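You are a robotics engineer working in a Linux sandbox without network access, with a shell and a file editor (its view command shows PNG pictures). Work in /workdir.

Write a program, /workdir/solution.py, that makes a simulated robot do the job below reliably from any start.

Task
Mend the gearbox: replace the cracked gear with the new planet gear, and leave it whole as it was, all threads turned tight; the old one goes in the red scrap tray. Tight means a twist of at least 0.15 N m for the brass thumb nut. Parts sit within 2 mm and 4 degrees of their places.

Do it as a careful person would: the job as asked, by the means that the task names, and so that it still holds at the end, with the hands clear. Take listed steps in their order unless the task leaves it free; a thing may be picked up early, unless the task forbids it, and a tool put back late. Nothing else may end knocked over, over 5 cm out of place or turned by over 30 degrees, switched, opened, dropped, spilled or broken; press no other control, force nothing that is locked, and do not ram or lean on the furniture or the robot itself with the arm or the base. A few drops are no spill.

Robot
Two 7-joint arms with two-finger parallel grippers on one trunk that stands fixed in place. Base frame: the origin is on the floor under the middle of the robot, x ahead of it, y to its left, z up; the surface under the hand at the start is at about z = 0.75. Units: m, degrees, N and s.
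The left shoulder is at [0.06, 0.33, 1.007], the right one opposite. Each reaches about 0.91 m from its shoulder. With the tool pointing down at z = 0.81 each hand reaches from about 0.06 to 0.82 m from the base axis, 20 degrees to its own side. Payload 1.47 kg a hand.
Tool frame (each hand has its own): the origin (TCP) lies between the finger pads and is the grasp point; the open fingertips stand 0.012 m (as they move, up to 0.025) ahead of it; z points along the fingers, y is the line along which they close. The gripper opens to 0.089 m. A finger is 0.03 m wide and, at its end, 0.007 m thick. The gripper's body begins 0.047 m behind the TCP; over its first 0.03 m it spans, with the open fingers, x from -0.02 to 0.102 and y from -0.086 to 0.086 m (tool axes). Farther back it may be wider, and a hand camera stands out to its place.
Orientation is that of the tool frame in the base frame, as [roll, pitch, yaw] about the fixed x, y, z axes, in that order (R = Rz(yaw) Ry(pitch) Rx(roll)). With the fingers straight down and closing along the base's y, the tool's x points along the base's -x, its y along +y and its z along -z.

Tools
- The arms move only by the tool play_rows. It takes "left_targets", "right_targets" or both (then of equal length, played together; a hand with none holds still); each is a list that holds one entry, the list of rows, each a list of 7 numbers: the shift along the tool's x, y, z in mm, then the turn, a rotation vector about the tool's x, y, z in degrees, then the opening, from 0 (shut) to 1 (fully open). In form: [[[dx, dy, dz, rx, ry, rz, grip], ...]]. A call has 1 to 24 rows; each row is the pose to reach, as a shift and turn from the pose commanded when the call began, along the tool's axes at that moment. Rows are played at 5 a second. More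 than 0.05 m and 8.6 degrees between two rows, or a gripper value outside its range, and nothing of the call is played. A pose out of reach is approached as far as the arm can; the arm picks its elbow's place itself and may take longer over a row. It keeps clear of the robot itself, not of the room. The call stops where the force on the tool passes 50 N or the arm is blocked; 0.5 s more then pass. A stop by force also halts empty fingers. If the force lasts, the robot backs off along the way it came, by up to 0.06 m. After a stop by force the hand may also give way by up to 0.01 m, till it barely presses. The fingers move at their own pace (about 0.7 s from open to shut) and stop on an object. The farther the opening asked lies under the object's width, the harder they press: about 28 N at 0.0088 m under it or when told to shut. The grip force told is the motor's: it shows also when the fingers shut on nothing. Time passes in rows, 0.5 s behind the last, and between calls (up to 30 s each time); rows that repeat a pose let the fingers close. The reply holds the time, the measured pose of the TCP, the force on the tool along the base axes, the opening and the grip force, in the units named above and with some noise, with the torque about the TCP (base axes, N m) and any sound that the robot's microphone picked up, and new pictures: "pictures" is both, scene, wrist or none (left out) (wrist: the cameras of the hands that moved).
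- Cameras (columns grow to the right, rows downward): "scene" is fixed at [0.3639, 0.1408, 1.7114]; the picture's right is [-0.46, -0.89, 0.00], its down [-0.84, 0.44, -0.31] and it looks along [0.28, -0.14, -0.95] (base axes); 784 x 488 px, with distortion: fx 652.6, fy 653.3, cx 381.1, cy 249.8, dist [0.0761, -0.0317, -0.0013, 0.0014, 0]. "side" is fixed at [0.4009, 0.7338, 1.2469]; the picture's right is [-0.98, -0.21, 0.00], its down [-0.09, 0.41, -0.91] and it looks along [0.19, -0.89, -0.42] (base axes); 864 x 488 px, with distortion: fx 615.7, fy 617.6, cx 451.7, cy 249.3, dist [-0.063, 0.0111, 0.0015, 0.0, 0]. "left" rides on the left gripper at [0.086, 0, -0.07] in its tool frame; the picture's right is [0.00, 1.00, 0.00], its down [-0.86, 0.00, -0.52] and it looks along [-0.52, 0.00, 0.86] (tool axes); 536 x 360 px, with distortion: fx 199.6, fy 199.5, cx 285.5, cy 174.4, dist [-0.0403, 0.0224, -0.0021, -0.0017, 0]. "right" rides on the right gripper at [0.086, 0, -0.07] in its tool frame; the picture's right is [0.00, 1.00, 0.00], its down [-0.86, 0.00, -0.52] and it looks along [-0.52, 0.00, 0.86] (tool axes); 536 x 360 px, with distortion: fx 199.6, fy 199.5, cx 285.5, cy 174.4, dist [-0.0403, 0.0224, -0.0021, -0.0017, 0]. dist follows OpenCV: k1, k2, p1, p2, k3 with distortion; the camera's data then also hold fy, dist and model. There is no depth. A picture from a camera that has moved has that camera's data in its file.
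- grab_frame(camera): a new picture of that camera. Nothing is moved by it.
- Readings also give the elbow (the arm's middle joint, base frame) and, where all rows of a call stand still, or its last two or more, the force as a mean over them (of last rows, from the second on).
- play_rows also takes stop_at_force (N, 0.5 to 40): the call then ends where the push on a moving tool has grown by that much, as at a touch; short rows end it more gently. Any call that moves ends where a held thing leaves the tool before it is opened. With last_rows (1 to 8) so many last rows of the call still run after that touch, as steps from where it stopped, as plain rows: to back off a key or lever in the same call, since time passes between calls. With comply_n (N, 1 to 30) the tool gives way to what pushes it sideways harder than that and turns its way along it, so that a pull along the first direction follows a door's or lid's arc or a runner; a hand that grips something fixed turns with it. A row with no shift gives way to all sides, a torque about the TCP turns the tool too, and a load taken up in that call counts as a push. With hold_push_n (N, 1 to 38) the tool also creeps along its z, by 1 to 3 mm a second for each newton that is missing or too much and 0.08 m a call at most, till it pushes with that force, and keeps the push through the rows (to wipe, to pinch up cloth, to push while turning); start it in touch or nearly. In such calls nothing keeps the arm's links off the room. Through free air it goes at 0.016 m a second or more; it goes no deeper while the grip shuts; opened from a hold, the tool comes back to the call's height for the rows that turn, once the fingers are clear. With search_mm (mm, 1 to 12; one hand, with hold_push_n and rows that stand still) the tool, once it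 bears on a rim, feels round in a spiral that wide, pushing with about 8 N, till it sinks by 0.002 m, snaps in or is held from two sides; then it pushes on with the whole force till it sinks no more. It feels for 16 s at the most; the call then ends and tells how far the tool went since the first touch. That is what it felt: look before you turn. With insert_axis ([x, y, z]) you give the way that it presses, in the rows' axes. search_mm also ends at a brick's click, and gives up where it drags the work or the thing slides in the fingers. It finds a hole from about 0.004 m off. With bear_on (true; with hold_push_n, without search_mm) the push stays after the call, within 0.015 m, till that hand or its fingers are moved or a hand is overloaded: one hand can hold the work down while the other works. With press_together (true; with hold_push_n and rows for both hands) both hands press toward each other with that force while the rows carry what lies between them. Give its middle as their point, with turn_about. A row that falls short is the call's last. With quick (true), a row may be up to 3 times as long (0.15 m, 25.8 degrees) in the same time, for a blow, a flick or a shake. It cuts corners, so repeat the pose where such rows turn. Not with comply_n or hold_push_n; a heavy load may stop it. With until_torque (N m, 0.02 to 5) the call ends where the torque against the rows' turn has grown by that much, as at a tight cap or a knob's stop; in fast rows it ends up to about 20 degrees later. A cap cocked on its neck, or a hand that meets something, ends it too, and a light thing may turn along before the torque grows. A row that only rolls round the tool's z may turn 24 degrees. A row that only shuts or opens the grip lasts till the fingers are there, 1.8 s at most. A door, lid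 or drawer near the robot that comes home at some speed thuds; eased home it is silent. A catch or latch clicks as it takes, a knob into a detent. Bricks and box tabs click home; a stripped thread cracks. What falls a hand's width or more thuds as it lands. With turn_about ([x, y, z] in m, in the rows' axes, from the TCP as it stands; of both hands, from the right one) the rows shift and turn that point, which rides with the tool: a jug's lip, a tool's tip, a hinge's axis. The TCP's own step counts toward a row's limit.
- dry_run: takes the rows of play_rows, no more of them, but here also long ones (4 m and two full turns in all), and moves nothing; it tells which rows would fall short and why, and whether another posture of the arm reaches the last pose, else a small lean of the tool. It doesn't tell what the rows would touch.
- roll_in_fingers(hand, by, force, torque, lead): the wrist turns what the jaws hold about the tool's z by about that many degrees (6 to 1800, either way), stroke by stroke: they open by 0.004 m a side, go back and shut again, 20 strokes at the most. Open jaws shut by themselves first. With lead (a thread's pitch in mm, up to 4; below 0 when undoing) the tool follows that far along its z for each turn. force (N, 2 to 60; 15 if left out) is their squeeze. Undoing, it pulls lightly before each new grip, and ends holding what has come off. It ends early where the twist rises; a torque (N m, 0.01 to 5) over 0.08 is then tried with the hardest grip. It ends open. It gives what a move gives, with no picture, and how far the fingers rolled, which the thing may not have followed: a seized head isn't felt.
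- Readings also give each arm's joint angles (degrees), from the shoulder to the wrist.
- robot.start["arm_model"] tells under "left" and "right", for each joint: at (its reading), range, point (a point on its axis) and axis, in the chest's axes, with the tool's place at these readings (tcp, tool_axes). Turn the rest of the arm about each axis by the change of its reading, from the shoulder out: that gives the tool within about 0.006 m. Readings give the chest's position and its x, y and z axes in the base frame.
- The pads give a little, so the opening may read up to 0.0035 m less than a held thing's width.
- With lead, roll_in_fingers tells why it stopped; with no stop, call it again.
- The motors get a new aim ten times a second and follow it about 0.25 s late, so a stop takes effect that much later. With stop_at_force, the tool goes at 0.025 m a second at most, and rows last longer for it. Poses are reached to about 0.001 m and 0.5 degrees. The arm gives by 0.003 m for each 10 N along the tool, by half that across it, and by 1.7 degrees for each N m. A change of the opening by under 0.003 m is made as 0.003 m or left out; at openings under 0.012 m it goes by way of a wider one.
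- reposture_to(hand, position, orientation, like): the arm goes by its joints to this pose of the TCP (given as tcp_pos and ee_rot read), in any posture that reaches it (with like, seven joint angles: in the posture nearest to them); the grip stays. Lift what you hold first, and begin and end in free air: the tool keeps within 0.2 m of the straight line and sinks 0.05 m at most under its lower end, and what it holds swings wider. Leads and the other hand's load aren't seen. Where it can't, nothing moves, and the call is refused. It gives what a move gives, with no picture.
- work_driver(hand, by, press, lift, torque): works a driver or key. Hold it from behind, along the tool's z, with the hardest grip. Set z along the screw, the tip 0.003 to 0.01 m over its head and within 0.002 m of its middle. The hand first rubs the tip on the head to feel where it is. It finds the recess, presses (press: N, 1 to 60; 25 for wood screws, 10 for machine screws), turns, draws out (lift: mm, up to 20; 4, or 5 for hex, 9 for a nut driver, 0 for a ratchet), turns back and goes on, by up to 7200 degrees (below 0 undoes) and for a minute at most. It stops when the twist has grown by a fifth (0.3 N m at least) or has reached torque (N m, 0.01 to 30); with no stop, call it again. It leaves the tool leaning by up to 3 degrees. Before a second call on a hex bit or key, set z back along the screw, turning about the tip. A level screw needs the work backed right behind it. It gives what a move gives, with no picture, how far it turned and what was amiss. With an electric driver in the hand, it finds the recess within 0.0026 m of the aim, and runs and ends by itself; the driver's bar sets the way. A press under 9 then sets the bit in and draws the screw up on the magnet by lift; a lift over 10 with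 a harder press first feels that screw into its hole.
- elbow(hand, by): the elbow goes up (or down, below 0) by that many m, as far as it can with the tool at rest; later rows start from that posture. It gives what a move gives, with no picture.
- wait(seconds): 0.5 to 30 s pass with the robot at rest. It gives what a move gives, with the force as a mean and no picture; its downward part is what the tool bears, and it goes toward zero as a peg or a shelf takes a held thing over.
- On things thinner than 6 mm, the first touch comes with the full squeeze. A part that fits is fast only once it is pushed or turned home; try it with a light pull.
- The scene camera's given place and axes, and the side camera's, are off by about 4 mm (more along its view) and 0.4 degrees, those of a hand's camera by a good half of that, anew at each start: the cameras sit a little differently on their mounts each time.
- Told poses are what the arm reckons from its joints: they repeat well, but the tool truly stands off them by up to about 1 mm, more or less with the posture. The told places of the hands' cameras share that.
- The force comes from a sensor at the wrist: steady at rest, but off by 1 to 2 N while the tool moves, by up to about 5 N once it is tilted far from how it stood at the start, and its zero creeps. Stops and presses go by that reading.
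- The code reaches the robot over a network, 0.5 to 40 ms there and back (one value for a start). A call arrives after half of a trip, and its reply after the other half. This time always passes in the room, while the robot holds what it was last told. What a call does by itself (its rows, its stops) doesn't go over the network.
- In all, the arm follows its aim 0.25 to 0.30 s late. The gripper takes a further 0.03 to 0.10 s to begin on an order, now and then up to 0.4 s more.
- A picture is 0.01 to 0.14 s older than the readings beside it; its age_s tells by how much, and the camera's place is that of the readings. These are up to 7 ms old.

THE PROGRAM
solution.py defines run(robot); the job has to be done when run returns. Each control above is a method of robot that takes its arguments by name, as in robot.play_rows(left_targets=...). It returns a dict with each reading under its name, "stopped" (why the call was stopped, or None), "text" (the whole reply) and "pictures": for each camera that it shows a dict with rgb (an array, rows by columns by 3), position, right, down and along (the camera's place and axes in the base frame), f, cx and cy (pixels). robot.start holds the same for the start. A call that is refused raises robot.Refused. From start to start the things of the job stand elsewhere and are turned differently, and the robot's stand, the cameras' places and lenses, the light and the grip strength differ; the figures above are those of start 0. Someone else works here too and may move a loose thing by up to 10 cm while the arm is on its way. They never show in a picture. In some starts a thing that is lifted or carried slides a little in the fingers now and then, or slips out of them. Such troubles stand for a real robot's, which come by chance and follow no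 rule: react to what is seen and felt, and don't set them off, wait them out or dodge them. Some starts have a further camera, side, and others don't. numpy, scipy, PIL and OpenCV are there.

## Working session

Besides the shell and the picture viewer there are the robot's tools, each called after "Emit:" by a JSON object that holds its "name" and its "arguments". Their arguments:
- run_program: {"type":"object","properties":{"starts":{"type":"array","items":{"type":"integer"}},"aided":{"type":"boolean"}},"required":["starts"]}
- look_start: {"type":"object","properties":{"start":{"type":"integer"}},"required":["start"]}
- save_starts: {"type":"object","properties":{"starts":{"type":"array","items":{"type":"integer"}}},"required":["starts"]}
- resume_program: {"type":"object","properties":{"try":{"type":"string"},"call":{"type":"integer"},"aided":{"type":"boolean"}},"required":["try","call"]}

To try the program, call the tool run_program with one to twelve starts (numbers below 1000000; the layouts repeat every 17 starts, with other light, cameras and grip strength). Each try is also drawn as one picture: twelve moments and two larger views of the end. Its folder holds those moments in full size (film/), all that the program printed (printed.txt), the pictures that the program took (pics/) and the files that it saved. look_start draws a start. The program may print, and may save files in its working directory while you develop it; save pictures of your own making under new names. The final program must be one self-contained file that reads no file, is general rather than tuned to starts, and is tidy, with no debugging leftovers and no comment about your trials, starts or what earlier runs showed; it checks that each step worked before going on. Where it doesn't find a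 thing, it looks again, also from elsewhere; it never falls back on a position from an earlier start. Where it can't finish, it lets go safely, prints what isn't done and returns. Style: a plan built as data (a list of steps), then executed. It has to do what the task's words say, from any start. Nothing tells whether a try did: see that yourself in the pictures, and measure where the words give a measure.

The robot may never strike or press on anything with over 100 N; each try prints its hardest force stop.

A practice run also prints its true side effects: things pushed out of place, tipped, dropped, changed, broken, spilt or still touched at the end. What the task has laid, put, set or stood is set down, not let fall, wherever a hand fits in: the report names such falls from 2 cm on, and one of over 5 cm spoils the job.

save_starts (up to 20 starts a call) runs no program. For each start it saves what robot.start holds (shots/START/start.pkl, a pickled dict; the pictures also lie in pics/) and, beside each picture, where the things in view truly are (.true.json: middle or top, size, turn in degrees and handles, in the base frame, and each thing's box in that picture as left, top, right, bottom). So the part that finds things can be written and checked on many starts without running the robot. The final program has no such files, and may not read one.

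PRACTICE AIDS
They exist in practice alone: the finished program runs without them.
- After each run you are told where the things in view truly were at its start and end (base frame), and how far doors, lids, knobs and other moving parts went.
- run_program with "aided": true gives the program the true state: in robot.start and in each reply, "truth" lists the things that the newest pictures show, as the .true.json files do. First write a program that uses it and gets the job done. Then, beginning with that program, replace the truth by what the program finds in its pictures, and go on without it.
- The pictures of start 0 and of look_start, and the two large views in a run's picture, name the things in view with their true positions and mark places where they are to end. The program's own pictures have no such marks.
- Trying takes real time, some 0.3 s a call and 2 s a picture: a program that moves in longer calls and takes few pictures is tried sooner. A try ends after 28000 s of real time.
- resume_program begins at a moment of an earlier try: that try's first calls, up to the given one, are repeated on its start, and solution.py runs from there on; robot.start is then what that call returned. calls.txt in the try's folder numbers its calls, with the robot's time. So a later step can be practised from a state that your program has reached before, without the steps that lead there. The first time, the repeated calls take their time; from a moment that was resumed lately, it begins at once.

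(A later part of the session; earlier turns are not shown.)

```bash
cd /workdir && ls && wc -l src/* && cat src/00_head.py src/70_plan.py src/55_stray.py src/56_retrieve.py
```

```text
build.py
cases.pkl
dev.py
e.py
e1.py
e2.py
ed.py
ev.py
exp1.py
exp2.py
exp3.py
exp4.py
exp5.py
exp6.py
exp7.py
explib.py
inject.py
mounts8.pkl
pics
runs
shots
solution.py
src
src_v1
src_v2
start0
summ.py
surveys.py
t.py
t_a.py
t_b.py
t_bench.py
t_c.py
t_cal.py
t_col.py
t_false.py
t_fit.py
t_gear.py
t_pocket.py
t_re.py
t_ring.py
t_room.py
t_teeth.py
t_votes.py
tools.py
v
x1.py
x_data.py
x_drop.py
   38 src/00_head.py
  132 src/10_view.py
   61 src/20_find.py
  269 src/30_parts.py
  262 src/40_arm.py
  277 src/50_bench.py
  167 src/55_stray.py
  113 src/56_retrieve.py
  386 src/60_steps.py
   92 src/70_plan.py
   79 src/90_dev.py
 1876 total
"""Mend the planetary gearbox: swap its cracked gear for the new one and close it up again.

The job is the list that `make_plan` builds; `run` works through it. Lengths are in metres, angles in degrees.
"""
from collections import namedtuple
from contextlib import suppress
from functools import lru_cache
from itertools import islice

import cv2
import numpy as np
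from scipy.optimize import least_squares
from scipy.spatial.transform import Rotation

# The parts. Heights in the gearbox are counted from the surface that it stands on.
BENCH_Z = 0.752
MOTOR_RADIUS, PLATE_RADIUS, PLATE_LOW, PLATE_TOP = 0.028, 0.060, 0.043, 0.049
RING_RADIUS, RING_WALL, RING_TEETH, RING_TOP = 0.056, 0.0503, 0.046, 0.069
EAR_CIRCLE, EAR_RADIUS = 0.065, 0.009
SUN_RADIUS, SUN_HUB = 0.014, 0.0065
STUD_CIRCLE, STUD_RADIUS, STUD_TOP, PIN_RADIUS, PIN_TOP = 0.030, 0.0025, 0.083, 0.004, 0.070
GEAR_RADIUS, GEAR_TEETH, TEETH_HEIGHT, GEAR_HEIGHT = 0.020, 18, 0.009, 0.020
HUB_RADIUS, BORE_RADIUS = 0.00885, 0.0042
COVER_HEIGHT, COVER_TOP, COVER_INNER, COVER_HOLE = 0.008, 0.078, 0.048, 0.0028
BOSS_WIDTH, SPOKE_WIDTH = 0.0168, 0.011
NUT_RADIUS, NUT_HEIGHT, NUT_HOLE, NUT_TOP, THREAD_PITCH = 0.0114, 0.015, 0.0022, 0.093, 0.0008
COLLAR_RADIUS, COLLAR_HEIGHT = 0.0055, 0.005
TRAY_SIZE, TRAY_HEIGHT, TRAY_FLOOR = (0.100, 0.075), 0.022, 0.003

# Paints: hue, its spread, and the least saturation.
BLUE, GREEN, RED, ORANGE, BRASS = (232, 25, 0.22), (145, 35, 0.25), (3, 8, 0.45), (19, 8, 0.40), (43, 9, 0.52)
PALE = "pale"

TWIST = 0.2         # N m to which the nuts are tightened
PIN_OPENING = 0.28  # how far the fingers open for a part that sits on the pins

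UP = np.array([0.0, 0.0, 1.0])


# ---------------------------------------------------------------- the plan

def make_plan(swapped=False):
    """The job as a list of steps: what each does, the function that does it, and that function's arguments.

    With `swapped`, the new gear is in already, and the gearbox is only opened and closed once more.
    """
    prepare = [
        ("tuck the elbows in", tuck_elbows),
        ("find the gearbox", find_gearbox),
        ("measure the gearbox", measure_gearbox),
        ("find the tray, the new gear and room to work", take_stock),
    ]
    open_up = [
        *[(f"take off nut {k + 1}", take_off_nut, k) for k in range(3)],
        ("take off the cover", take_off_cover),
    ]
    swap = [
        ("find the cracked gear", find_cracked_gear),
        ("put the cracked gear in the tray", scrap_cracked_gear),
        ("fit the new gear", fit_new_gear),
    ]
    close_up = [
        ("put the cover back", fit_cover),
        *[(f"screw on nut {k + 1} and tighten it", screw_on_nut, k) for k in range(3)],
        ("look the work over", look_over),
        ("stand back", stand_back),
    ]
    return open_up + close_up if swapped else prepare + open_up + swap + close_up


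def clear_hands(shop):
    """Bring both hands up out of the work, empty and at ease: what they hold is put down on the bench."""
    for arm in shop.arms:
        if arm.held and arm.held.fitted:
            arm.release()
        if shop.centre is not None and arm.tip[2] < shop.ceiling - 0.003:
            arm.rise(shop.ceiling, stop_at_force=15)
        if arm.cramped:
            arm.park()
            arm.tuck_elbow()
        if arm.held:
            arm.held.astray = True
            shop.put_aside(arm)


def attempt(shop, step, arguments):
    """Do one step with empty hands and nothing lying astray, and try afresh after a mishap."""
    for _ in range(8):
        try:
            clear_hands(shop)
            for part in shop.parts:
                if part.astray:
                    retrieve(shop, part)
            return step(shop, *arguments)
        except Again as mishap:
            reason = mishap
            print(f"trying again: {mishap}")
    raise Halt(reason)


def give_up(shop):
    """Let go of everything, on the bench or else on whatever is below, and stand back."""
    troubles = (Again, Halt, shop.robot.Refused)
    with suppress(*troubles):
        clear_hands(shop)
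    for arm in shop.arms:
        with suppress(*troubles):
            if arm.held:
                arm.move(at(arm.tip, BENCH_Z), step=0.005, stop_at_force=3)
                arm.release()
        with suppress(*troubles):
            arm.park()


def run(robot):
    shop, plan, reopened = Workshop(robot), make_plan(), 0
    while plan:
        _, step, *arguments = plan[0]
        try:
            attempt(shop, step, arguments)
            plan.pop(0)
        except (Halt, robot.Refused) as reason:
            if isinstance(reason, Trapped) and reopened < 2:
                print(f"opening the gearbox again: {reason}")
                plan, reopened = make_plan(swapped=True), reopened + 1
            else:
                give_up(shop)
                print(f"stopped: {reason}; not done: {', '.join(name for name, *_ in plan)}")
                return
    print("the gearbox is mended")

# ---------------------------------------------------------------- finding a part that has fallen

def morph(image, operation, radius):
    return cv2.morphologyEx(image, operation, cv2.getStructuringElement(cv2.MORPH_ELLIPSE, (2 * int(radius) + 1,) * 2))


def votes_for(paint, view, rgb, size):
    """How each pixel speaks for (up to 1) or against (down to -1) a part of that paint, with a radius of `size` pixels."""
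    hue, saturation, value = cv2.split(cv2.cvtColor(rgb / 255, cv2.COLOR_RGB2HSV))
    if paint == PALE:
        grey = rgb.mean(-1) * (saturation < 0.3) + 1
        ground = cv2.blur(morph(grey, cv2.MORPH_OPEN, 1.3 * size), (int(size),) * 2).clip(view.bench_grey)
        return morph(np.where(grey > 1, (6 * np.log(grey / ground) - 1).clip(-0.4, 1), -1), cv2.MORPH_CLOSE, 0.2 * size)
    tint = saturation * (3 - 2 * abs(wrap(hue - paint[0])) / paint[1]).clip(0, 1) * (value > 0.06)
    ground = cv2.medianBlur((255 * tint.clip(0, 1)).astype(np.uint8), 2 * int(2.5 * size) + 1) / 255
    votes = (8 * ((tint - ground) / (0.7 - ground).clip(0.2) - 0.25)).clip(-1, 1)
    if paint == BLUE:
        return votes
    glare = ((np.sort(rgb, -1)[..., 1] - 190) / 30).clip(0, 1) * (cv2.blur(rgb.min(-1), (int(5 * size),) * 2) < 170)
    halo = (6 * cv2.GaussianBlur(1.0 * (rgb.min(-1) > 235), (0, 0), 0.4 * size)).clip(0, 1)
    return glare + (1 - glare) * votes * (1 - halo)


class Sight:
    """What one picture says about a part near `centre`, on a grid of cells square to the line of sight."""

    def __init__(self, shop, view, centre, half, cell, part, bodies, fine=3):
        along = centre - view.place
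        right = np.cross(view.axes[:, 1], along)
        self.axes = np.array([v / np.linalg.norm(v) for v in (right, np.cross(along, right), along)]).T
        self.eye, self.scale, self.size = view.place, np.linalg.norm(along) / cell, 2 * int(half / cell)
        ticks = ((np.arange(self.size * fine) + 0.5) / fine - self.size / 2) * cell
        points = centre + np.stack(np.meshgrid(ticks, ticks), -1) @ self.axes[:, :2].T
        rgb, seen = view.sample(points)

        def in_cells(image):
            image = cv2.resize((image * seen * view.clear(points)).astype(np.float32), (self.size,) * 2, interpolation=cv2.INTER_AREA)
            return np.pad(image[1:-1, 1:-1], 1).ravel()

        bore = part.bore / cell * fine
        darker = morph(cv2.GaussianBlur(brightness(rgb), (0, 0), 0.4 * bore), cv2.MORPH_BLACKHAT, 1.7 * bore)
        self.spots = in_cells(np.tanh(2 * darker) - 0.4)
        votes = votes_for(part.paint, view, rgb, part.radius / cell * fine)
        self.votes = in_cells(np.minimum(votes, ~shop.before_clutter(view.place, points)))
        self.depth = np.full(self.size ** 2, np.inf)
        for paint, body in bodies:
            cells, _, depth = self.cells(body)
            np.minimum.at(self.depth, cells, depth)
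            if paint in (part.paint, PALE):
                self.votes[cells] = self.votes[cells].clip(max=0)

    def cells(self, points):
        """The cell in which each point lies, whether no known body hides it, and its depth."""
        x, y, depth = np.moveaxis((points - self.eye) @ self.axes, -1, 0)
        column, row = ((v / depth * self.scale + self.size / 2).clip(0, self.size - 1).astype(int) for v in (x, y))
        cells = row * self.size + column
        return cells, depth < self.depth[cells] + 0.002, depth

    def blobs(self, points, radius):
        """How much the picture has a patch of the part's paint, of a radius in cells, at each point."""
        paint = self.votes.clip(0).reshape(self.size, self.size)
        cells, visible, _ = self.cells(points)
        return (cv2.GaussianBlur(paint, (0, 0), 0.5 * radius) - cv2.GaussianBlur(paint, (0, 0), 1.5 * radius)).ravel()[cells] * visible

    def outlines(self, clouds):
        """For each cloud of points, the sum of the votes of the cells in which it would show."""
        cells, visible, _ = self.cells(clouds)
        covered = np.zeros((len(clouds), self.size ** 2), np.float32)
        np.put_along_axis(covered, cells * visible, 1, axis=1)
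        return covered @ self.votes

    def bores(self, mouths):
        """For each pair of ends of a bore, how well a dark spot shows at the one that faces the camera."""
        cells, visible, depth = self.cells(mouths)
        facing = (depth[:, ::-1] - depth) / np.linalg.norm(mouths[0, 0] - mouths[0, 1])
        return (self.spots[cells] * visible * (2 * facing - 0.4).clip(0, 1)).sum(1)


def likely_places(shop, part, views, near):
    """Where, on the bench round `near` or on the gearbox, the pictures agree on a patch of the part's paint."""
    cell, ticks = 0.0025, np.arange(-0.25, 0.25, 0.004)
    points = shop.centre + np.stack(np.meshgrid(ticks, ticks, np.arange(0.008, 0.105, 0.008)), -1).reshape(-1, 3)
    on_gearbox = points[np.linalg.norm((points - shop.centre)[:, :2], axis=1) < PLATE_RADIUS + 0.7 * part.radius]
    on_bench = points[points[:, 2] < shop.centre[2] + part.radius + 0.006] + at(near - shop.centre, 0)
    points, bodies = np.vstack([on_gearbox, on_bench]), shop.bodies(part, 0.0012)
    score = sum(Sight(shop, view, at(near, shop.centre[2]), 0.3, cell, part, bodies, fine=1).blobs(points, part.radius / cell) for view in views)
    for _ in range(4):
        best = points[np.argmax(score)]
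        score[np.linalg.norm(points - best, axis=1) < 1.5 * part.radius] = -np.inf
        yield best


def fit_pose(shop, part, views, guess):
    """The resting pose near `guess` that best fits the pictures: how well it does, the part's place, and its rotation."""
    bulk, cell, half = part.drums[0], 0.0009 + 0.04 * part.radius, 1.4 * part.radius + 0.015
    middle, size = UP * (bulk.low + bulk.high) / 2, 2 * int(half / cell)
    shape, mouths = surface(part.drums, cell) - middle, np.outer([0, part.height], UP) - middle
    face, bodies = surface((bulk._replace(low=0, high=0),), cell), shop.bodies(part, 0.75 * cell)
    sights = [Sight(shop, view, guess, half, cell, part, bodies) for view in views]
    area = np.pi * (bulk.radius ** 2 - bulk.inner ** 2) / cell ** 2

    def voxels(points):
        return tuple(np.moveaxis(((points - guess) / cell + size / 2).clip(0, size - 1).astype(int), -1, 0))

    solid, around = np.zeros((size,) * 3, bool), np.vstack([points for _, points in bodies])
    if part.seat is not None:
        around = around[(np.linalg.norm((around - part.seat)[:, :2], axis=1) > part.radius) | (around[:, 2] < part.seat[2] - 0.001)]
    solid[voxels(around)] = True
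    solid = np.pad(solid[1:-1, 1:-1, 1:-1], 1)

    def merit(poses, weight=1.0):
        """A pose is a place, a rotation vector, and a number for how much blur thickens the outline.

        What faces upward is lit best, and of a pale part little else shows.
        """
        places, axes = poses[:, None, :3], Rotation.from_rotvec(poses[:, 3:6]).as_matrix().transpose(0, 2, 1)
        growth = 1 + cell * (0.7 * np.tanh(poses[:, 6:, None]) - 0.4) / [bulk.radius, bulk.radius, (bulk.high - bulk.low) / 2]
        clouds, thick = places + shape @ axes, places + (shape * growth) @ axes + UP * 0.0012
        seen = np.mean([sight.outlines(thick) / area + 0.4 * sight.bores(places + mouths @ axes) for sight in sights], 0)
        if part.paint == PALE:
            upward = axes[:, 2, 2]
            top = places + (face * growth + np.sign(upward)[:, None, None] * (UP * bulk.high - middle)) @ axes
            seen += 0.35 * abs(upward) * np.mean([sight.outlines(top) / area for sight in sights], 0)
        low = clouds[..., 2].min(1)
        sunk, raised = (shop.centre[2] - 0.002 - low).clip(0), (low - guess[2] + part.height / 2) / part.radius
        return seen - 100 * sunk - 0.11 * weight * raised - 3 * solid[voxels(0.9 * clouds + 0.1 * places)].mean(1)

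    random = np.random.default_rng(0)
    poses = np.hstack([np.tile(guess, (48, 1)), Rotation.from_quat(random.normal(size=(48, 4))).as_rotvec(), np.zeros((48, 1))])
    scores, steps = merit(poses), np.repeat([0.003 + 0.05 * part.radius, 0.45, 1.5], [3, 3, 1])
    for count, spread in enumerate(np.geomspace(1, 0.05, 48)):
        kept = np.argsort(-scores)[:48 >> count // 12]
        tries = np.tile(poses[kept], (192 // len(kept), 1)) + spread * steps * random.normal(size=(192, 7))
        poses, scores = np.vstack([poses[kept], tries]), np.concatenate([scores[kept], merit(tries)])
        best = scores.reshape(-1, len(kept)).argmax(0) * len(kept) + np.arange(len(kept))
        poses, scores = poses[best], scores[best]
    pose = poses[np.argmax(scores)]
    rotation = Rotation.from_rotvec(pose[3:6])
    return merit(pose[None], weight=0)[0], pose[:3] - rotation.apply(middle), rotation


def survey(shop, point):
    """Pictures of a place from four sides."""
    arm, views = shop.use(shop.main), []
    arm.opening, point = 1.0, np.minimum(point, shop.centre + [0.1, 1, 1])
    for swing in sorted((30, 120, 210, 300), reverse=bool(arm.swing(arm.tip, arm.yaw) > 180)):
        yaw = arm.yaw_at(point, swing)
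        arm.travel(at(point - 0.035 * unit(yaw), shop.ceiling + 0.01), yaw)
        views.append(arm.look())
    return views


def find_stray(shop, part):
    """Look for a fallen part, first where it was lost, and learn how it lies."""
    for near in [part.place, *(shop.centre + np.array([[-0.12, 0, 0], [0, 0.15, 0], [0.05, -0.15, 0], [-0.25, 0, 0]]))]:
        views = survey(shop, near)
        fits = [fit_pose(shop, part, views, guess) for guess in likely_places(shop, part, views, near)]
        score, place, rotation = max(fits, key=lambda fit: fit[0])
        middle = place + rotation.apply(UP * part.height / 2)
        if score > 0.3:
            if apart(middle, near) > 0.02:
                views += survey(shop, middle)
            part.lay(*fit_pose(shop, part, views, middle)[1:])
            part.confirm(views)
            return
    raise Halt(f"{part.name} is nowhere to be seen")

# ---------------------------------------------------------------- picking it up again

Pinch = namedtuple("Pinch", "cost arm tip yaw lean width")


def pinches(shop, arm, part):
    """All ways for the pads to meet a piece of a fallen part, priced by the hold and by how far they can right it."""
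    shifts = np.array([(x, 0, depth) for x in (0, -5, 5, -9, 9, -12, 12, -14, 14) for depth in (-2, 0, 2, 5, 8, 12)]) / 1000
    for drum in part.handles():
        line = part.posed(drum.off * unit(drum.heading) + np.outer(np.linspace(drum.low, drum.high, 11), UP))
        for yaw in heading(part.axis) + np.arange(0, 360, 10):
            skew, tipped = abs(part.axis @ unit(yaw + 90)), part.tipped(yaw)
            width = 2 * drum.radius * np.sqrt(1 - skew ** 2) + skew * (drum.high - drum.low)
            for lean in range(arm.leans[0], arm.leans[1] + 1, 5) if skew < 0.75 else []:
                axes, put = pointing_down(yaw, lean).as_matrix(), part.put_lean(lean + tipped, arm.leans)
                x, _, z = np.moveaxis((line - line[5]) @ axes - shifts[:, None], -1, 0)
                hold = ((abs(x) < 0.0147) & (z < -0.0005)).mean(1) * (drum.high - drum.low)
                corner = shifts[:, 2] * np.cos(np.radians(put)) + (0.015 + np.sign(put) * shifts[:, 0]) * abs(np.sin(np.radians(put)))
                left, tried = abs(lean + tipped - put), sum(np.sum(axes * other) > 2.9 for other in part.missed)
                cost = (0.1 / hold.clip(0.001) + 700 * abs(shifts[:, 0]) + 1500 * (corner - drum.radius).clip(0)
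                        + 150 * skew ** 2 + 50 * drum.off + 0.1 * (abs(lean) + abs(put)) + 0.8 * left + 20 * (left > 92)
                        + 25 * tried + 60 * (arm is not shop.main))
                tips = line[5] + shifts @ axes.T
                above = tips[:, 2] - 0.015 * abs(np.sin(np.radians(lean))) > shop.centre[2] + 0.001
                for k in np.flatnonzero(above & (hold > 0.003)):
                    yield Pinch(cost[k], arm, tips[k], yaw, lean, width)


def best_pinch(shop, part):
    """The best pinch for which the hand has room, with the width to which it opens; None if there is none."""
    own, best, least = part.points(0.002), None, np.inf
    obstacles, close = shop.obstacles(but=part), shop.obstacles(but=part, step=0.0015)
    close = close[np.linalg.norm(close - own.mean(0), axis=1) < part.radius + 0.03]
    for cost, arm, tip, yaw, lean, width in sorted((p for arm in shop.arms for p in pinches(shop, arm, part)), key=lambda p: p.cost):
        if cost > least:
            break
        pose, tight = (tip, yaw, lean), (width + 0.002) / arm.STROKE
        for every in (101, 11, 1):
            room = hand_gaps(close[::every], *pose, tight).min(initial=0.013)
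            total = cost + 2000 * (0.013 - room) + 0.04 / (room + 0.001) if room else np.inf
            if total >= least:
                break
        else:
            opening, back = tight + room / arm.STROKE, pointing_down(yaw, lean).apply(-UP)
            beside = own[(abs((own - tip) @ unit(yaw + 90)) > width / 2 + 0.003) | ((own - tip) @ back > 0.045)]
            if arm.reaches(*pose) and hand_gaps(beside, *pose, opening).min(initial=1) > 0.0015:
                way = [tip, *(tip + 0.04 * back + UP * height for height in (0, 0.025, 0.05))]
                costs = [shop.pose_cost(arm, point, yaw, lean, opening, obstacles, wanted=0) for point in way]
                if total + max(costs) < least:
                    best, least = Pinch(cost, arm, tip, yaw, lean, opening * arm.STROKE), total + max(costs)
    return best


def take_stray(shop, part, pinch):
    """Go in along the fingers, shut them, and draw the part out: upward from the gearbox, backward from the bench."""
    _, arm, tip, yaw, lean, width = pinch
    back = pointing_down(yaw, lean).apply(-UP)
    shop.use(arm).opening = width / arm.STROKE
    arm.travel(at(tip + 0.04 * back, shop.ceiling + 0.02), yaw, lean)
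    arm.lower(tip + 0.04 * back, yaw, lean)
    arm.move(tip + 0.008 * back, yaw, lean, step=0.01, stop_at_force=4)
    if arm.touch(tip, yaw, lean, force=3):
        arm.move(arm.tip + 0.001 * back, yaw, lean)
    arm.seize(part, 0.004, width - 0.001)
    if arm.move(arm.tip + 0.04 * (UP if tip[2] > shop.centre[2] + PLATE_TOP else back), yaw, lean, step=0.005, stop_at_force=12):
        arm.release()
        raise Again(f"{part.name} sticks")


def settle_gear(shop, gear):
    """Feel how far a gear has slid down its pin; one that has not reached the plate is taken out again."""
    arm, (tip, yaw) = shop.use(shop.main), hub_grip(shop, gear)
    arm.opening = PIN_OPENING
    arm.travel(at(tip, shop.ceiling), yaw)
    if not arm.touch(tip - UP * 0.008, yaw):
        raise Again(f"{gear.name} is not on its pin")
    height = arm.lowest - TEETH_HEIGHT - gear.seat[2]
    arm.rise(shop.ceiling)
    if height < 0.002:
        gear.stand(gear.seat, fitted=True)
    else:
        gear.lay(gear.seat + UP * height, Rotation.identity())
        lift_out(shop, gear, tip + UP * height, yaw)
        shop.put_aside(arm)


def retrieve(shop, part):
    """See to a fallen part till it stands upright on the bench or is where it belongs; one out of reach stays astray."""
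    for _ in range(10):
        find_stray(shop, part)
        upright = part.axis[2] > 0.94
        in_tray = shop.tray.place is not None and shop.tray.inside(part.points().mean(0))
        if isinstance(part, Gear) and part.on_pin():
            settle_gear(shop, part)
        elif upright and part.seat is not None and apart(part.place, part.seat) < 0.003 and -0.008 < (part.place - part.seat)[2] < 0.0035:
            part.stand(part.seat, fitted=True)
        elif in_tray and part is shop.old_gear:
            part.stand(part.place)
        elif upright and part.place[2] < shop.centre[2] + 0.0035 and not in_tray and shop.any_grip(part):
            part.stand(at(part.place, shop.centre[2]))
        else:
            pinch = best_pinch(shop, part)
            if pinch is None:
                return
            part.missed.append(pointing_down(pinch.yaw, pinch.lean).as_matrix())
            take_stray(shop, part, pinch)
            shop.put_aside(pinch.arm)
            part.missed.pop()
        if not part.astray:
            return
        clear_hands(shop)
    raise Halt(f"{part.name} does not stay upright")
```

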